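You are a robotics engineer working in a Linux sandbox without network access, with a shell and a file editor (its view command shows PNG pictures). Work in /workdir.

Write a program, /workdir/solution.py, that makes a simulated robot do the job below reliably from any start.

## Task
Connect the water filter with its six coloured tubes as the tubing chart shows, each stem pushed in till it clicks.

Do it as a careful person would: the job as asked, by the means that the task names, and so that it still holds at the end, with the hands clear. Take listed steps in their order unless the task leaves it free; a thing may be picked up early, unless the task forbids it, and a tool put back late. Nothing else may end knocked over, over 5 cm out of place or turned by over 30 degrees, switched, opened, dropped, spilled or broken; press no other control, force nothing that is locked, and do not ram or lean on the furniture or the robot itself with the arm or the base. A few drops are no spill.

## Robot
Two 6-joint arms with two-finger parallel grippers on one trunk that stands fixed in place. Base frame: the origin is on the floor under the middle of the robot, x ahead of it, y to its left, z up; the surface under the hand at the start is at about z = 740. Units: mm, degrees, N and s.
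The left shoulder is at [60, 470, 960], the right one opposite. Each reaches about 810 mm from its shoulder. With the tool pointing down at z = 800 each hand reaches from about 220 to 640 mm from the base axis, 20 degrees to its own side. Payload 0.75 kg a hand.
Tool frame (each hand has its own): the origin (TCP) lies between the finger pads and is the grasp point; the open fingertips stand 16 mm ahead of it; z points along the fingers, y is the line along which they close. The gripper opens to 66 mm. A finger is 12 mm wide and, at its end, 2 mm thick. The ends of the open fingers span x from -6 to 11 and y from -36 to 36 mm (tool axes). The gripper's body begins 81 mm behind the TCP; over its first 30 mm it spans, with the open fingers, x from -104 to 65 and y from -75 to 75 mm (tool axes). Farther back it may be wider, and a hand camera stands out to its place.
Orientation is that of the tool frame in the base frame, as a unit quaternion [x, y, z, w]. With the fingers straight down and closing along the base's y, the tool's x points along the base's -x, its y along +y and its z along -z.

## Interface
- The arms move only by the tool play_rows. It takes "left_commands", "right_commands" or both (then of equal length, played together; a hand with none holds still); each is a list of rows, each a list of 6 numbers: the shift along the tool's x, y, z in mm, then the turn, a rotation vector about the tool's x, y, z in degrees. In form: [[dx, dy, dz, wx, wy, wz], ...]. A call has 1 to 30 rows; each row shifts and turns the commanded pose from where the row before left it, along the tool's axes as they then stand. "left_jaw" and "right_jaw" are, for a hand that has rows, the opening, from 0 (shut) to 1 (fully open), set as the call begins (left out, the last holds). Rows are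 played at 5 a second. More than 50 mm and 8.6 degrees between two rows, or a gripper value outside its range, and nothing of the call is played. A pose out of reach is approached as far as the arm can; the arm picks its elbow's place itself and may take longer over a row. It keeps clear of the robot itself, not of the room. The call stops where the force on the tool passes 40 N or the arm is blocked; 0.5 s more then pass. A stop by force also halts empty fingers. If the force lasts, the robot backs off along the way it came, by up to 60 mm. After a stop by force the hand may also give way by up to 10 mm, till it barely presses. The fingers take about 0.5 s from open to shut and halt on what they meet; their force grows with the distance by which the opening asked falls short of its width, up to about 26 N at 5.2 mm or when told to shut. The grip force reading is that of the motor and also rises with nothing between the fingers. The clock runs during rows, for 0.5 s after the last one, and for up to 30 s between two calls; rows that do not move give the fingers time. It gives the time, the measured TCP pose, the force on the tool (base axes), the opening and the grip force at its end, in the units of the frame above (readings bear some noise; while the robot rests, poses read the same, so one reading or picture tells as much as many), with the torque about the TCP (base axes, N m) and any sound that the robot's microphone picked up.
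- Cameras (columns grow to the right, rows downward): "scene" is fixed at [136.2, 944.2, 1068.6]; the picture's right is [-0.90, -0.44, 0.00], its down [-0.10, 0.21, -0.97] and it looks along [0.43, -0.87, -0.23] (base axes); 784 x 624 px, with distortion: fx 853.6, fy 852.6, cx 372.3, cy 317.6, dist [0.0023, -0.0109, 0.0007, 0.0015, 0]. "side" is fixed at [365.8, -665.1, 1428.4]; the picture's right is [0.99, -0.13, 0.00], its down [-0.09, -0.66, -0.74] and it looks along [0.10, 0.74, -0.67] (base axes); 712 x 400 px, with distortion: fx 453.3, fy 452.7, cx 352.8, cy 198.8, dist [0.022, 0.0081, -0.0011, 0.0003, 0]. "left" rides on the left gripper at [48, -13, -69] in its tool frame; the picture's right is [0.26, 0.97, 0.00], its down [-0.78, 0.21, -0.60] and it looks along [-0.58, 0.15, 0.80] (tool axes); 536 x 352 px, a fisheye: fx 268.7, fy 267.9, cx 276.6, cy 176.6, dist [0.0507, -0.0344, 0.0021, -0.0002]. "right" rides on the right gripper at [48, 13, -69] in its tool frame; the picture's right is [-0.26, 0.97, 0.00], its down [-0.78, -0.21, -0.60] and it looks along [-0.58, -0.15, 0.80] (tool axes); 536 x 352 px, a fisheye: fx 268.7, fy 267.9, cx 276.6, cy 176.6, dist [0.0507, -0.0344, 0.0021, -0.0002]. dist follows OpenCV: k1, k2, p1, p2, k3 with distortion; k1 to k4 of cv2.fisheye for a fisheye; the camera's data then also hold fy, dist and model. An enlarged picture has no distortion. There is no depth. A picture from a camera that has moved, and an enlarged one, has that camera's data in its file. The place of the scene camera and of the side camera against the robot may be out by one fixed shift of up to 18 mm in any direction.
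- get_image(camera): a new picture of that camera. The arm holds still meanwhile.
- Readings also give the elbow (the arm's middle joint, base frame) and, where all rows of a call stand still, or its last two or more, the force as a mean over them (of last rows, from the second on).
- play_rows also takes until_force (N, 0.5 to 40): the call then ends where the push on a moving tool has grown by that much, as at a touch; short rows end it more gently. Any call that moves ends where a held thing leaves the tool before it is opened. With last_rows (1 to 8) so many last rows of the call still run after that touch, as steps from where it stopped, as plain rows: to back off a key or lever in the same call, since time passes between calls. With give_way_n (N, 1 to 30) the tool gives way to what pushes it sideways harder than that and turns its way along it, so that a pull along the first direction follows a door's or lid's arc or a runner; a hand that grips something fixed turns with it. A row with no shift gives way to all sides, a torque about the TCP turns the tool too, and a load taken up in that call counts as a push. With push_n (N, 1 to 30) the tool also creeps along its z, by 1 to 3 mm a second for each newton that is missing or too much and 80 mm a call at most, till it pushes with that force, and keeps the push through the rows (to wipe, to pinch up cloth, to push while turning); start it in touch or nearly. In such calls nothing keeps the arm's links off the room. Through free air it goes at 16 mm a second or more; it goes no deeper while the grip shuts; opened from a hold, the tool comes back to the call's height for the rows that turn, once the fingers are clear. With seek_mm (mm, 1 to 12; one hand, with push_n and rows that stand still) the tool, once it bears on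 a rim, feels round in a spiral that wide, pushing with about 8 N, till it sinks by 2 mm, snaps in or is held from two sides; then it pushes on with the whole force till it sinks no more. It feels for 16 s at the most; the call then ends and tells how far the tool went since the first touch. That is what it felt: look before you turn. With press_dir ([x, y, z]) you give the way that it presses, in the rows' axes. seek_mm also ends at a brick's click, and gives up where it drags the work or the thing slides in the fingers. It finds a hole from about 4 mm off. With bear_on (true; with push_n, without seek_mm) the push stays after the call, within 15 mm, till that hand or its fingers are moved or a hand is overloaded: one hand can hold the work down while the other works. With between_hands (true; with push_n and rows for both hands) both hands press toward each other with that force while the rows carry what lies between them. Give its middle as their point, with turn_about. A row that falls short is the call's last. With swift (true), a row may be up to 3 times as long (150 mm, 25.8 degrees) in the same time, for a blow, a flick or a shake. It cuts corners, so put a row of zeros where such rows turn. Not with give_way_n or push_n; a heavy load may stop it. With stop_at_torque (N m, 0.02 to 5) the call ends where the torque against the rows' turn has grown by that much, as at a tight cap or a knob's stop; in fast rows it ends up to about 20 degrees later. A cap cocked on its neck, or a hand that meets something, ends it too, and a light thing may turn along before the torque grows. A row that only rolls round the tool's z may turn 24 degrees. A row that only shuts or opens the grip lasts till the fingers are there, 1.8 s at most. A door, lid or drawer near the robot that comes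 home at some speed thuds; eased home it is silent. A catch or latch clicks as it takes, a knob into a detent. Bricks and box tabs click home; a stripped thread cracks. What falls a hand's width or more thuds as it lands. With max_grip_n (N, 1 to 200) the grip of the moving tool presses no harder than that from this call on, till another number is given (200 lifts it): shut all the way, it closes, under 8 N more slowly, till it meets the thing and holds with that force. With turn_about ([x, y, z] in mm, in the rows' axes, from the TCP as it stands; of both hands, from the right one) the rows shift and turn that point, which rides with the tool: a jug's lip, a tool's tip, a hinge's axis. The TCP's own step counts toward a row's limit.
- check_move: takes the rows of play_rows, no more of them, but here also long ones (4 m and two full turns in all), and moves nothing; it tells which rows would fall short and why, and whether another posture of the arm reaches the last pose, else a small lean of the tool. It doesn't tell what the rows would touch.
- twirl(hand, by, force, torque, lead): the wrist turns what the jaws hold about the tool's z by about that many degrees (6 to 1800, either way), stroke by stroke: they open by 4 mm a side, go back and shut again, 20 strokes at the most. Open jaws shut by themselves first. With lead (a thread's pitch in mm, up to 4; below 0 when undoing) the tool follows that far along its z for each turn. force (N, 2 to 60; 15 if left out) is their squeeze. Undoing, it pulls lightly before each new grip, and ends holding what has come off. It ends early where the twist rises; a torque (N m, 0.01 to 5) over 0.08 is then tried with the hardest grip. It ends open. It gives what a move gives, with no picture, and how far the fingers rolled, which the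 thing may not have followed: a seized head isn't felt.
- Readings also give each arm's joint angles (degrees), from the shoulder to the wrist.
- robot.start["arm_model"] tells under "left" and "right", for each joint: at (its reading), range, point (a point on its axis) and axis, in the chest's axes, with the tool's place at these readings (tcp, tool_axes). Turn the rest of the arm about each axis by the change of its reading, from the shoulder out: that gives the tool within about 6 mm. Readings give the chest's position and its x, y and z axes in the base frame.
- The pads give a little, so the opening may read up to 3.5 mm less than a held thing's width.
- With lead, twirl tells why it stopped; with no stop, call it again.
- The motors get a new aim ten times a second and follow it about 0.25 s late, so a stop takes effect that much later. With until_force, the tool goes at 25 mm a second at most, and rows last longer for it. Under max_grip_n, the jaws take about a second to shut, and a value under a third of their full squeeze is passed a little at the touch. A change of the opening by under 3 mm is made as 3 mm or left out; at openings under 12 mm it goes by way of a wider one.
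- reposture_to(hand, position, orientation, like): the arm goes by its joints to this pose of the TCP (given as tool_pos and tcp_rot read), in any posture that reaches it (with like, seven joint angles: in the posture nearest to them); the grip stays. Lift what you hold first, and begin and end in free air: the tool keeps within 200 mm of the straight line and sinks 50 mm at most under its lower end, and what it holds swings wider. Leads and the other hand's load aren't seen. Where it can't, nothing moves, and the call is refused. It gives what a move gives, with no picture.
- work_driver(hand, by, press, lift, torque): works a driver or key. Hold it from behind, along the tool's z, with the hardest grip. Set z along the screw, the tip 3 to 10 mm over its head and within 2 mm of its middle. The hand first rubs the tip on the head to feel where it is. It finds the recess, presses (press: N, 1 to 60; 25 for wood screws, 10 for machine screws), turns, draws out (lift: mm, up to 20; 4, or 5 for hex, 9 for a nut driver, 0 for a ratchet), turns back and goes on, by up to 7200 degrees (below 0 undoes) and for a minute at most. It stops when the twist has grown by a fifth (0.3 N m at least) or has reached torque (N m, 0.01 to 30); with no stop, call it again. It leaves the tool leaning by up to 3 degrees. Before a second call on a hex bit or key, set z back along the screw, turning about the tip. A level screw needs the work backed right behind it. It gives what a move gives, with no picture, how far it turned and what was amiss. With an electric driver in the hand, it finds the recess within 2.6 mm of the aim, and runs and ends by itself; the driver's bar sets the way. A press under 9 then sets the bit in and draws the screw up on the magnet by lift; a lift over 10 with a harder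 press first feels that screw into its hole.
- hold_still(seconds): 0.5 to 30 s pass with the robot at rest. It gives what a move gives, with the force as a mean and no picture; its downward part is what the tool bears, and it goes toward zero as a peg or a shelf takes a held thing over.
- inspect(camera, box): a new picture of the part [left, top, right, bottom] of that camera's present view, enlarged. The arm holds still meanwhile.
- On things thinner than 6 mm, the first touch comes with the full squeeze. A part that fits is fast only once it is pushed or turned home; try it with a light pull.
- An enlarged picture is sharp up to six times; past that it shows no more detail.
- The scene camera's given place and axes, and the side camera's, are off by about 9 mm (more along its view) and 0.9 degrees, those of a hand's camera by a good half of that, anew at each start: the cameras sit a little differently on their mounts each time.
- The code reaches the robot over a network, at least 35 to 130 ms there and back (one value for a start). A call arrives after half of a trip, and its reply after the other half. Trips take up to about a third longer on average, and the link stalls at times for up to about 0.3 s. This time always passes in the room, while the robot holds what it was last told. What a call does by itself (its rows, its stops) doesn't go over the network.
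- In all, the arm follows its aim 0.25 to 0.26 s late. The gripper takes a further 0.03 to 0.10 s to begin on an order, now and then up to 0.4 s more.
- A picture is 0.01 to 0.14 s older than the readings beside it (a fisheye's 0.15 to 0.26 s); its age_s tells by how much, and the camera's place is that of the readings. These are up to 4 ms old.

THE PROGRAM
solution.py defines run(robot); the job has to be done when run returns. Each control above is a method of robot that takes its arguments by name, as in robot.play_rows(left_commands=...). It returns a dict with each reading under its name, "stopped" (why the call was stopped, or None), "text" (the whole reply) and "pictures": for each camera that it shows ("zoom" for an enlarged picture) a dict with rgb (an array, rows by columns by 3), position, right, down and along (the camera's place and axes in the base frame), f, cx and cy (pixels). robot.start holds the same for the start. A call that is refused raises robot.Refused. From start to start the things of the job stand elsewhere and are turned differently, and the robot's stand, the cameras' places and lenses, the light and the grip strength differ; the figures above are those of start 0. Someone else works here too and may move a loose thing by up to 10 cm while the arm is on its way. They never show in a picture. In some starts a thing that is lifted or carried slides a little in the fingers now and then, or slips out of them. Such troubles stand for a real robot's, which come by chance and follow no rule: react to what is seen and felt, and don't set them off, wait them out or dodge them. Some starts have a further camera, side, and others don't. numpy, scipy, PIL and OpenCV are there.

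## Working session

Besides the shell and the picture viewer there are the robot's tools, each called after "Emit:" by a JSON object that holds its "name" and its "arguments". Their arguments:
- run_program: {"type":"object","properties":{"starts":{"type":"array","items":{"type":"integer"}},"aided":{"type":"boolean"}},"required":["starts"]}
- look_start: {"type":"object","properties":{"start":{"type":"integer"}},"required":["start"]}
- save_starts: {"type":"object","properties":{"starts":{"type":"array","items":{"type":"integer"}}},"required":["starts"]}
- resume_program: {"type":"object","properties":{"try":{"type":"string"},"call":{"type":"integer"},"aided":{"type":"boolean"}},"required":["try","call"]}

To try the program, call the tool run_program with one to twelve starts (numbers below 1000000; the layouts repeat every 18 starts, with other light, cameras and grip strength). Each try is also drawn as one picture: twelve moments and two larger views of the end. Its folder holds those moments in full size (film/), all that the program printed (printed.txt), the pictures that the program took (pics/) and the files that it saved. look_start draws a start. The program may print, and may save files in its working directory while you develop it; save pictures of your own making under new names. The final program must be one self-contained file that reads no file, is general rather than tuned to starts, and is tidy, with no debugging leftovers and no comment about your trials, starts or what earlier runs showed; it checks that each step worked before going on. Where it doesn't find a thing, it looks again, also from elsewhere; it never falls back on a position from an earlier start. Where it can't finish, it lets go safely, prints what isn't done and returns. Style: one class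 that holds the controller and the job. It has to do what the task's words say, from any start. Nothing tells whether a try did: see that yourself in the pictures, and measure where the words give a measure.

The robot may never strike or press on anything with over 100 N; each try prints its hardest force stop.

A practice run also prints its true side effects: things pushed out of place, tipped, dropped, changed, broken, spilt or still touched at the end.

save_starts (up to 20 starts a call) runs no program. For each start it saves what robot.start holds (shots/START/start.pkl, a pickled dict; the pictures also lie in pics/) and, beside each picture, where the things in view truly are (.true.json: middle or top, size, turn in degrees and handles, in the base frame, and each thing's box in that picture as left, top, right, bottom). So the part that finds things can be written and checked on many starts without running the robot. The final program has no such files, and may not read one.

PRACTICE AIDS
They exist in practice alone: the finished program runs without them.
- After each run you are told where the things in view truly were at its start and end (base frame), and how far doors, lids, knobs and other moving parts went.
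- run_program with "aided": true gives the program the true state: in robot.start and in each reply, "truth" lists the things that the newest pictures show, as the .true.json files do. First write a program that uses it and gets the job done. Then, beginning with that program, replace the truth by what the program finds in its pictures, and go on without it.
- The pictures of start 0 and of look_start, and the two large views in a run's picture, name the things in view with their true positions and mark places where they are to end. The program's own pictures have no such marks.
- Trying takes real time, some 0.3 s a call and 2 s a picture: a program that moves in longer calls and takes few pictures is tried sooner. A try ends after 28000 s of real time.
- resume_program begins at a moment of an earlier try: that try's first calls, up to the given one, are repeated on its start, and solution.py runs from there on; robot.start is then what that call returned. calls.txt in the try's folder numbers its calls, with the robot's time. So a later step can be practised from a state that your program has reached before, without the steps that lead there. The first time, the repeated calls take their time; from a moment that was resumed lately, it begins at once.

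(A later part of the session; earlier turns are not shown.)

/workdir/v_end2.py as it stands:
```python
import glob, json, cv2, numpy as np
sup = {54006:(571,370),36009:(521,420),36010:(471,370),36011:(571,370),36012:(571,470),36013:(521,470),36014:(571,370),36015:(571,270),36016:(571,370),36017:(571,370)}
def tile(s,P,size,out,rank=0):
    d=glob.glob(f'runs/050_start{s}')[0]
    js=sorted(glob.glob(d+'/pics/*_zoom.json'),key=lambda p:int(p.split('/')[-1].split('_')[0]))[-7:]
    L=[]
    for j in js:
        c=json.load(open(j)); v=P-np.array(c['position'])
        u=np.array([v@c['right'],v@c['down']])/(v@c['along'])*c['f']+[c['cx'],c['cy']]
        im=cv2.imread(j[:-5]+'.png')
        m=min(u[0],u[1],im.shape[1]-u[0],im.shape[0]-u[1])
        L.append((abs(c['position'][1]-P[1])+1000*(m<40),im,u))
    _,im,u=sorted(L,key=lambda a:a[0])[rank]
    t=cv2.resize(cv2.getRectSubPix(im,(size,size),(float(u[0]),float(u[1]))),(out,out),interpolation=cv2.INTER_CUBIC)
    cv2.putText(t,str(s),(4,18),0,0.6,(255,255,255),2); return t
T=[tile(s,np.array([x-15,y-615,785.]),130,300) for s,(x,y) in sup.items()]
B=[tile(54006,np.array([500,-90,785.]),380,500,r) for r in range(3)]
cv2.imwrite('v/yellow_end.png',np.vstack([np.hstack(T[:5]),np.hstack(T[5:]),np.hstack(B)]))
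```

Emit:
{"name": "run_program", "arguments": {"starts": [54000,54001,54002,54003,54004,54005,54007,54008]}}

```text
start 54000: the program ran to its end; ended at 1738 s after 1245 calls; force stops 2, the hardest at 40 N; side effects: none; picture: runs/051_start54000/film.png
truly, at the start (base frame, mm): red tube middle [316.0, 342.0, 746.0]; red stem plug middle [403.0, 299.0, 748.0], turned -134.0 degrees; red stem plug middle [390.0, 277.0, 748.0], turned -114.0 degrees; white tube middle [353.0, 393.0, 744.0]; white stem plug middle [422.0, 472.0, 747.0], turned -61.0 degrees; white stem plug middle [457.0, 405.0, 747.0], turned -64.0 degrees; green tube middle [376.0, 125.0, 744.0]; green stem plug middle [475.0, 94.0, 747.0], turned -127.0 degrees; green stem plug middle [434.0, 39.0, 747.0], turned -127.0 degrees; blue tube middle [318.0, 249.0, 744.0]; blue stem plug middle [436.0, 248.0, 747.0], turned -107.0 degrees; blue stem plug middle [416.0, 183.0, 747.0], turned -107.0 degrees; black tube middle [372.0, -50.0, 744.0]; black stem plug middle [467.0, -9.0, 747.0], turned -86.0 degrees; black stem plug middle [472.0, -77.0, 747.0], turned -86.0 degrees; yellow tube middle [370.0, -295.0, 752.0]
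truly, at the end (base frame, mm): red tube middle [420.0, 376.0, 773.0]; red stem plug middle [517.0, 420.0, 785.0], turned -90.0 degrees; red stem plug middle [517.0, 335.0, 785.0], turned -90.0 degrees; white tube middle [420.0, 249.0, 772.0]; white stem plug middle [517.0, 285.0, 785.0], turned -90.0 degrees; white stem plug middle [517.0, 215.0, 785.0], turned -90.0 degrees; green tube middle [420.0, 128.0, 773.0]; green stem plug middle [517.0, 165.0, 785.0], turned -89.0 degrees; green stem plug middle [517.0, 95.0, 785.0], turned -90.0 degrees; blue tube middle [416.0, -63.0, 768.0]; blue stem plug middle [517.0, 45.0, 785.0], turned -88.0 degrees; blue stem plug middle [517.0, -170.0, 785.0], turned -91.0 degrees; black tube middle [421.0, -37.0, 770.0]; black stem plug middle [517.0, -5.0, 785.0], turned -90.0 degrees; black stem plug middle [517.0, -85.0, 785.0], turned -90.0 degrees; yellow tube middle [420.0, -262.0, 768.0]

start 54001: the program ran to its end; ended at 1328 s after 903 calls; force stops 4, the hardest at 40 N; side effects: none; picture: runs/051_start54001/film.png
truly, at the start (base frame, mm): red tube middle [429.0, 262.0, 744.0]; red stem plug middle [529.0, 289.0, 747.0], turned -94.0 degrees; red stem plug middle [524.0, 221.0, 747.0], turned -94.0 degrees; white tube middle [420.0, 362.0, 744.0]; white stem plug middle [513.0, 407.0, 747.0], turned -84.0 degrees; white stem plug middle [521.0, 340.0, 747.0], turned -83.0 degrees; green tube middle [396.0, 55.0, 744.0]; green stem plug middle [499.0, 44.0, 747.0], turned -116.0 degrees; green stem plug middle [469.0, -19.0, 747.0], turned -117.0 degrees; blue tube middle [386.0, 85.0, 748.0]; blue stem plug middle [447.0, 184.0, 747.0], turned -50.0 degrees; blue stem plug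 middle [487.0, 145.0, 748.0], turned -43.0 degrees; black tube middle [328.0, -101.0, 744.0]; black stem plug middle [432.0, -109.0, 747.0], turned -113.0 degrees; black stem plug middle [405.0, -171.0, 747.0], turned -113.0 degrees; yellow tube middle [416.0, -357.0, 752.0]
truly, at the end (base frame, mm): red tube middle [470.0, 326.0, 773.0]; red stem plug middle [567.0, 370.0, 785.0], turned -90.0 degrees; red stem plug middle [567.0, 285.0, 785.0], turned -90.0 degrees; white tube middle [469.0, 199.0, 773.0]; white stem plug middle [567.0, 235.0, 785.0], turned -90.0 degrees; white stem plug middle [566.0, 165.0, 785.0], turned -90.0 degrees; green tube middle [470.0, 78.0, 774.0]; green stem plug middle [567.0, 115.0, 785.0], turned -91.0 degrees; green stem plug middle [567.0, 45.0, 785.0], turned -90.0 degrees; blue tube middle [466.0, -114.0, 769.0]; blue stem plug middle [567.0, -5.0, 785.0], turned -89.0 degrees; blue stem plug middle [567.0, -220.0, 785.0], turned -91.0 degrees; black tube middle [470.0, -88.0, 771.0]; black stem plug middle [566.0, -55.0, 785.0], turned -90.0 degrees; black stem plug middle [567.0, -135.0, 785.0], turned -90.0 degrees; yellow tube middle [469.0, -315.0, 766.0]

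start 54002: the program ran to its end; ended at 1326 s after 940 calls; force stops 4, the hardest at 40 N; side effects: none; picture: runs/051_start54002/film.png
truly, at the start (base frame, mm): red tube middle [347.0, 108.0, 744.0]; red stem plug middle [406.0, 190.0, 747.0], turned -54.0 degrees; red stem plug middle [433.0, 156.0, 747.0], turned -43.0 degrees; white tube middle [267.0, 308.0, 744.0]; white stem plug middle [371.0, 302.0, 747.0], turned -113.0 degrees; white stem plug middle [345.0, 239.0, 747.0], turned -113.0 degrees; green tube middle [323.0, -217.0, 746.0]; green stem plug middle [411.0, -164.0, 748.0], turned -78.0 degrees; green stem plug middle [427.0, -229.0, 748.0], turned -78.0 degrees; blue tube middle [328.0, -51.0, 746.0]; blue stem plug middle [410.0, 15.0, 752.0], turned 143.0 degrees; blue stem plug middle [429.0, -2.0, 750.0], turned 105.0 degrees; black tube middle [387.0, -162.0, 744.0]; black stem plug middle [484.0, -125.0, 747.0], turned -88.0 degrees; black stem plug middle [486.0, -193.0, 747.0], turned -88.0 degrees; yellow tube middle [372.0, -437.0, 752.0]
truly, at the end (base frame, mm): red tube middle [420.0, 227.0, 773.0]; red stem plug middle [517.0, 270.0, 785.0], turned -90.0 degrees; red stem plug middle [517.0, 185.0, 785.0], turned -90.0 degrees; white tube middle [420.0, 98.0, 773.0]; white stem plug middle [517.0, 135.0, 785.0], turned -90.0 degrees; white stem plug middle [517.0, 65.0, 785.0], turned -90.0 degrees; green tube middle [420.0, -21.0, 773.0]; green stem plug middle [517.0, 15.0, 785.0], turned -91.0 degrees; green stem plug middle [517.0, -55.0, 785.0], turned -90.0 degrees; blue tube middle [416.0, -215.0, 774.0]; blue stem plug middle [517.0, -320.0, 785.0], turned 89.0 degrees; blue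 stem plug middle [517.0, -105.0, 785.0], turned 90.0 degrees; black tube middle [420.0, -190.0, 772.0]; black stem plug middle [517.0, -155.0, 785.0], turned -90.0 degrees; black stem plug middle [517.0, -235.0, 785.0], turned -90.0 degrees; yellow tube middle [419.0, -414.0, 765.0]

start 54003: the program ran to its end; ended at 1276 s after 890 calls; force stops 7, the hardest at 40 N; side effects: none; picture: runs/051_start54003/film.png
truly, at the start (base frame, mm): red tube middle [405.0, 309.0, 754.0]; red stem plug middle [503.0, 295.0, 747.0], turned -115.0 degrees; red stem plug middle [475.0, 233.0, 747.0], turned -115.0 degrees; white tube middle [339.0, 310.0, 744.0]; white stem plug middle [413.0, 384.0, 747.0], turned -64.0 degrees; white stem plug middle [442.0, 323.0, 747.0], turned -64.0 degrees; green tube middle [393.0, 19.0, 744.0]; green stem plug middle [496.0, 23.0, 747.0], turned -107.0 degrees; green stem plug middle [478.0, -38.0, 747.0], turned -105.0 degrees; blue tube middle [343.0, 117.0, 746.0]; blue stem plug middle [425.0, 186.0, 750.0], turned 141.0 degrees; blue stem plug middle [447.0, 150.0, 747.0], turned 100.0 degrees; black tube middle [355.0, -135.0, 744.0]; black stem plug middle [458.0, -120.0, 747.0], turned -102.0 degrees; black stem plug middle [445.0, -187.0, 747.0], turned -101.0 degrees; yellow tube middle [435.0, -350.0, 752.0]
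truly, at the end (base frame, mm): red tube middle [471.0, 334.0, 784.0]; red stem plug middle [567.0, 370.0, 785.0], turned -90.0 degrees; red stem plug middle [567.0, 285.0, 785.0], turned -90.0 degrees; white tube middle [470.0, 199.0, 772.0]; white stem plug middle [567.0, 235.0, 785.0], turned -90.0 degrees; white stem plug middle [567.0, 165.0, 785.0], turned -90.0 degrees; green tube middle [470.0, 77.0, 774.0]; green stem plug middle [567.0, 115.0, 785.0], turned -90.0 degrees; green stem plug middle [567.0, 45.0, 785.0], turned -90.0 degrees; blue tube middle [466.0, -114.0, 774.0]; blue stem plug middle [567.0, -220.0, 785.0], turned 89.0 degrees; blue stem plug middle [567.0, -5.0, 785.0], turned 92.0 degrees; black tube middle [470.0, -87.0, 773.0]; black stem plug middle [567.0, -55.0, 785.0], turned -90.0 degrees; black stem plug middle [567.0, -135.0, 785.0], turned -90.0 degrees; yellow tube middle [470.0, -310.0, 766.0]

start 54004: the program ran to its end; ended at 1337 s after 966 calls; force stops 4, the hardest at 40 N; side effects: none; picture: runs/051_start54004/film.png
truly, at the start (base frame, mm): red tube middle [369.0, 299.0, 744.0]; red stem plug middle [474.0, 284.0, 747.0], turned -122.0 degrees; red stem plug middle [438.0, 226.0, 747.0], turned -122.0 degrees; white tube middle [304.0, 388.0, 744.0]; white stem plug middle [405.0, 413.0, 747.0], turned -96.0 degrees; white stem plug middle [398.0, 345.0, 747.0], turned -96.0 degrees; green tube middle [374.0, 55.0, 744.0]; green stem plug middle [478.0, 40.0, 747.0], turned -119.0 degrees; green stem plug middle [445.0, -19.0, 747.0], turned -119.0 degrees; blue tube middle [277.0, 139.0, 744.0]; blue stem plug middle [390.0, 176.0, 747.0], turned -89.0 degrees; blue stem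 plug middle [391.0, 108.0, 747.0], turned -89.0 degrees; black tube middle [334.0, -210.0, 744.0]; black stem plug middle [404.0, -134.0, 747.0], turned -62.0 degrees; black stem plug middle [436.0, -194.0, 747.0], turned -62.0 degrees; yellow tube middle [381.0, -329.0, 752.0]
truly, at the end (base frame, mm): red tube middle [420.0, 320.0, 774.0]; red stem plug middle [517.0, 370.0, 785.0], turned -90.0 degrees; red stem plug middle [517.0, 285.0, 785.0], turned -90.0 degrees; white tube middle [420.0, 198.0, 773.0]; white stem plug middle [517.0, 235.0, 785.0], turned -90.0 degrees; white stem plug middle [517.0, 165.0, 785.0], turned -90.0 degrees; green tube middle [420.0, 74.0, 773.0]; green stem plug middle [517.0, 115.0, 785.0], turned -90.0 degrees; green stem plug middle [517.0, 45.0, 785.0], turned -90.0 degrees; blue tube middle [416.0, -114.0, 769.0]; blue stem plug middle [517.0, -5.0, 785.0], turned -89.0 degrees; blue stem plug middle [517.0, -220.0, 785.0], turned -91.0 degrees; black tube middle [420.0, -91.0, 772.0]; black stem plug middle [517.0, -55.0, 785.0], turned -90.0 degrees; black stem plug middle [517.0, -135.0, 785.0], turned -90.0 degrees; yellow tube middle [419.0, -313.0, 766.0]

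start 54005: the program ran to its end; ended at 1650 s after 1160 calls; force stops 13, the hardest at 48 N; side effects: none; picture: runs/051_start54005/film.png
truly, at the start (base frame, mm): red tube middle [331.0, 371.0, 744.0]; red stem plug middle [431.0, 345.0, 747.0], turned -124.0 degrees; red stem plug middle [393.0, 288.0, 747.0], turned -124.0 degrees; white tube middle [248.0, 399.0, 745.0]; white stem plug middle [352.0, 435.0, 747.0], turned -89.0 degrees; white stem plug middle [339.0, 345.0, 748.0], turned -100.0 degrees; green tube middle [421.0, 85.0, 744.0]; green stem plug middle [524.0, 98.0, 747.0], turned -102.0 degrees; green stem plug middle [511.0, 31.0, 747.0], turned -102.0 degrees; blue tube middle [379.0, 123.0, 746.0]; blue stem plug middle [462.0, 203.0, 748.0], turned -60.0 degrees; blue stem plug middle [474.0, 179.0, 748.0], turned -45.0 degrees; black tube middle [314.0, 4.0, 744.0]; black stem plug middle [413.0, 20.0, 747.0], turned -100.0 degrees; black stem plug middle [410.0, -28.0, 747.0], turned -91.0 degrees; yellow tube middle [439.0, -278.0, 752.0]
truly, at the end (base frame, mm): red tube middle [470.0, 377.0, 773.0]; red stem plug middle [567.0, 420.0, 785.0], turned -90.0 degrees; red stem plug middle [567.0, 335.0, 785.0], turned -90.0 degrees; white tube middle [470.0, 249.0, 773.0]; white stem plug middle [567.0, 285.0, 785.0], turned -89.0 degrees; white stem plug middle [567.0, 215.0, 785.0], turned -90.0 degrees; green tube middle [470.0, 126.0, 774.0]; green stem plug middle [567.0, 165.0, 785.0], turned -90.0 degrees; green stem plug middle [567.0, 95.0, 785.0], turned -90.0 degrees; blue tube middle [465.0, -64.0, 769.0]; blue stem plug middle [567.0, 45.0, 785.0], turned -89.0 degrees; blue stem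 plug middle [567.0, -170.0, 785.0], turned -91.0 degrees; black tube middle [471.0, -37.0, 770.0]; black stem plug middle [567.0, -5.0, 785.0], turned -88.0 degrees; black stem plug middle [567.0, -85.0, 785.0], turned -90.0 degrees; yellow tube middle [470.0, -260.0, 765.0]

start 54007: the program ran to its end; ended at 1874 s after 1231 calls; force stops 2, the hardest at 40 N; side effects: none; picture: runs/051_start54007/film.png
truly, at the start (base frame, mm): red tube middle [395.0, 296.0, 748.0]; red stem plug middle [495.0, 291.0, 747.0], turned -113.0 degrees; red stem plug middle [481.0, 245.0, 748.0], turned -102.0 degrees; white tube middle [313.0, 371.0, 745.0]; white stem plug middle [415.0, 422.0, 747.0], turned -83.0 degrees; white stem plug middle [401.0, 299.0, 749.0], turned -110.0 degrees; green tube middle [362.0, 53.0, 744.0]; green stem plug middle [464.0, 78.0, 747.0], turned -96.0 degrees; green stem plug middle [456.0, 10.0, 747.0], turned -95.0 degrees; blue tube middle [403.0, 268.0, 744.0]; blue stem plug middle [523.0, 245.0, 747.0], turned -116.0 degrees; blue stem plug middle [482.0, 184.0, 747.0], turned -118.0 degrees; black tube middle [269.0, 7.0, 746.0]; black stem plug middle [352.0, 75.0, 748.0], turned -72.0 degrees; black stem plug middle [376.0, -21.0, 747.0], turned -86.0 degrees; yellow tube middle [428.0, -276.0, 752.0]
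truly, at the end (base frame, mm): red tube middle [469.0, 374.0, 778.0]; red stem plug middle [567.0, 335.0, 785.0], turned 90.0 degrees; red stem plug middle [567.0, 420.0, 785.0], turned 91.0 degrees; white tube middle [470.0, 249.0, 774.0]; white stem plug middle [567.0, 285.0, 785.0], turned -89.0 degrees; white stem plug middle [567.0, 215.0, 785.0], turned -90.0 degrees; green tube middle [470.0, 126.0, 773.0]; green stem plug middle [567.0, 165.0, 785.0], turned -90.0 degrees; green stem plug middle [567.0, 95.0, 785.0], turned -90.0 degrees; blue tube middle [466.0, -61.0, 766.0]; blue stem plug middle [567.0, 45.0, 785.0], turned -90.0 degrees; blue stem plug middle [567.0, -170.0, 785.0], turned -91.0 degrees; black tube middle [470.0, -43.0, 772.0]; black stem plug middle [567.0, -5.0, 785.0], turned -89.0 degrees; black stem plug middle [567.0, -85.0, 785.0], turned -90.0 degrees; yellow tube middle [470.0, -263.0, 765.0]

start 54008: the program ran to its end; ended at 1378 s after 990 calls; force stops 3, the hardest at 40 N; side effects: none; picture: runs/051_start54008/film.png
truly, at the start (base frame, mm): red tube middle [369.0, 202.0, 744.0]; red stem plug middle [464.0, 243.0, 747.0], turned -86.0 degrees; red stem plug middle [469.0, 175.0, 747.0], turned -86.0 degrees; white tube middle [283.0, 335.0, 744.0]; white stem plug middle [386.0, 351.0, 747.0], turned -100.0 degrees; white stem plug middle [374.0, 284.0, 747.0], turned -100.0 degrees; green tube middle [288.0, -37.0, 744.0]; green stem plug middle [392.0, -48.0, 747.0], turned -115.0 degrees; green stem plug middle [362.0, -109.0, 747.0], turned -115.0 degrees; blue tube middle [339.0, -12.0, 747.0]; blue stem plug middle [433.0, 48.0, 747.0], turned -65.0 degrees; blue stem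 plug middle [462.0, -14.0, 747.0], turned -66.0 degrees; black tube middle [324.0, -179.0, 744.0]; black stem plug middle [425.0, -156.0, 747.0], turned -96.0 degrees; black stem plug middle [417.0, -224.0, 747.0], turned -96.0 degrees; yellow tube middle [376.0, -393.0, 752.0]
truly, at the end (base frame, mm): red tube middle [420.0, 276.0, 773.0]; red stem plug middle [517.0, 320.0, 785.0], turned -90.0 degrees; red stem plug middle [517.0, 235.0, 785.0], turned -90.0 degrees; white tube middle [420.0, 148.0, 773.0]; white stem plug middle [517.0, 185.0, 785.0], turned -89.0 degrees; white stem plug middle [517.0, 115.0, 785.0], turned -90.0 degrees; green tube middle [420.0, 27.0, 774.0]; green stem plug middle [517.0, 65.0, 785.0], turned -90.0 degrees; green stem plug middle [517.0, -5.0, 785.0], turned -90.0 degrees; blue tube middle [417.0, -157.0, 769.0]; blue stem plug middle [517.0, -55.0, 785.0], turned -89.0 degrees; blue stem plug middle [517.0, -270.0, 785.0], turned -91.0 degrees; black tube middle [421.0, -137.0, 771.0]; black stem plug middle [517.0, -105.0, 785.0], turned -90.0 degrees; black stem plug middle [517.0, -185.0, 785.0], turned -90.0 degrees; yellow tube middle [419.0, -364.0, 765.0]
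```

```bash
cd /workdir && cmp solution.py runs/051_start54008/solution.py && cmp solution.py runs/050_start36009/solution.py && echo "same file as tested"; cat runs/051_*/printed.txt | wc -c; grep -il "thud" runs/05[01]_*/calls.txt; head -3 runs/051_start54008/calls.txt | cut -c1-200
python3 - <<'EOF'
import re
s=open('v_end2.py').read()
s=re.sub(r'sup = \{.*\}','sup = {54000:(521,420),54001:(571,370),54002:(521,270),54003:(571,370),54004:(521,370),54005:(571,420),54007:(571,420),54008:(521,320)}',s).replace('050_start','051_start')
s=s[:s.index('B=[')]+"cv2.imwrite('v/yellow_end.png',np.vstack([np.hstack(T[:4]),np.hstack(T[4:])]))\n"
exec(s)
EOF
```

```text
same file as tested
0
1 1.5 s reposture_to
2 3.1 s reposture_to
3 4.9 s play_rows
```

View /workdir/v/yellow_end.png

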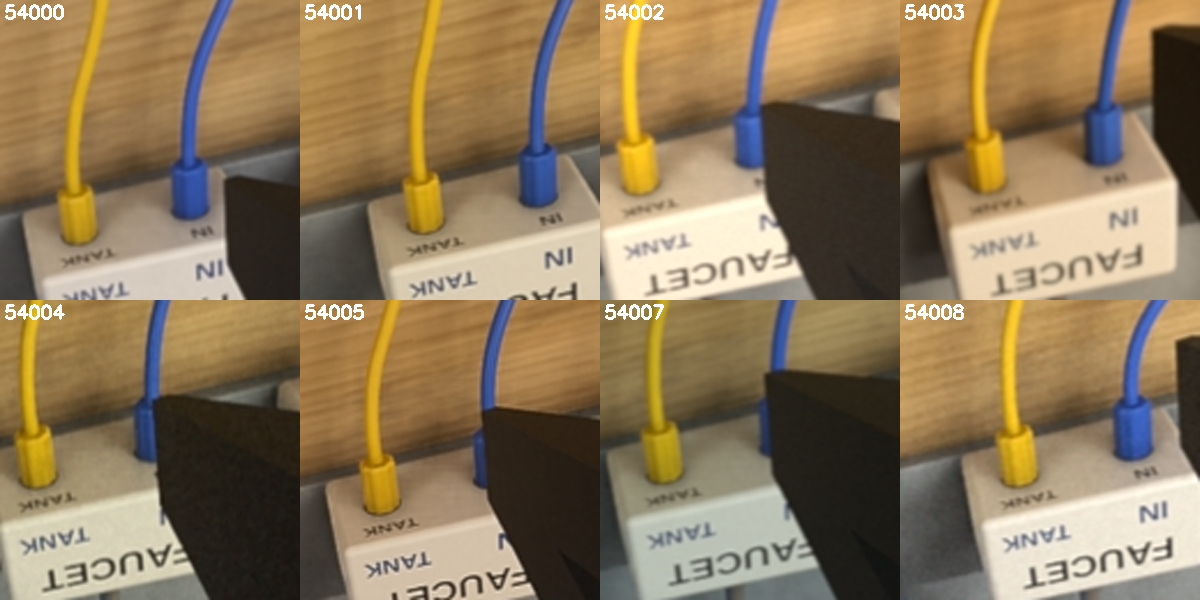

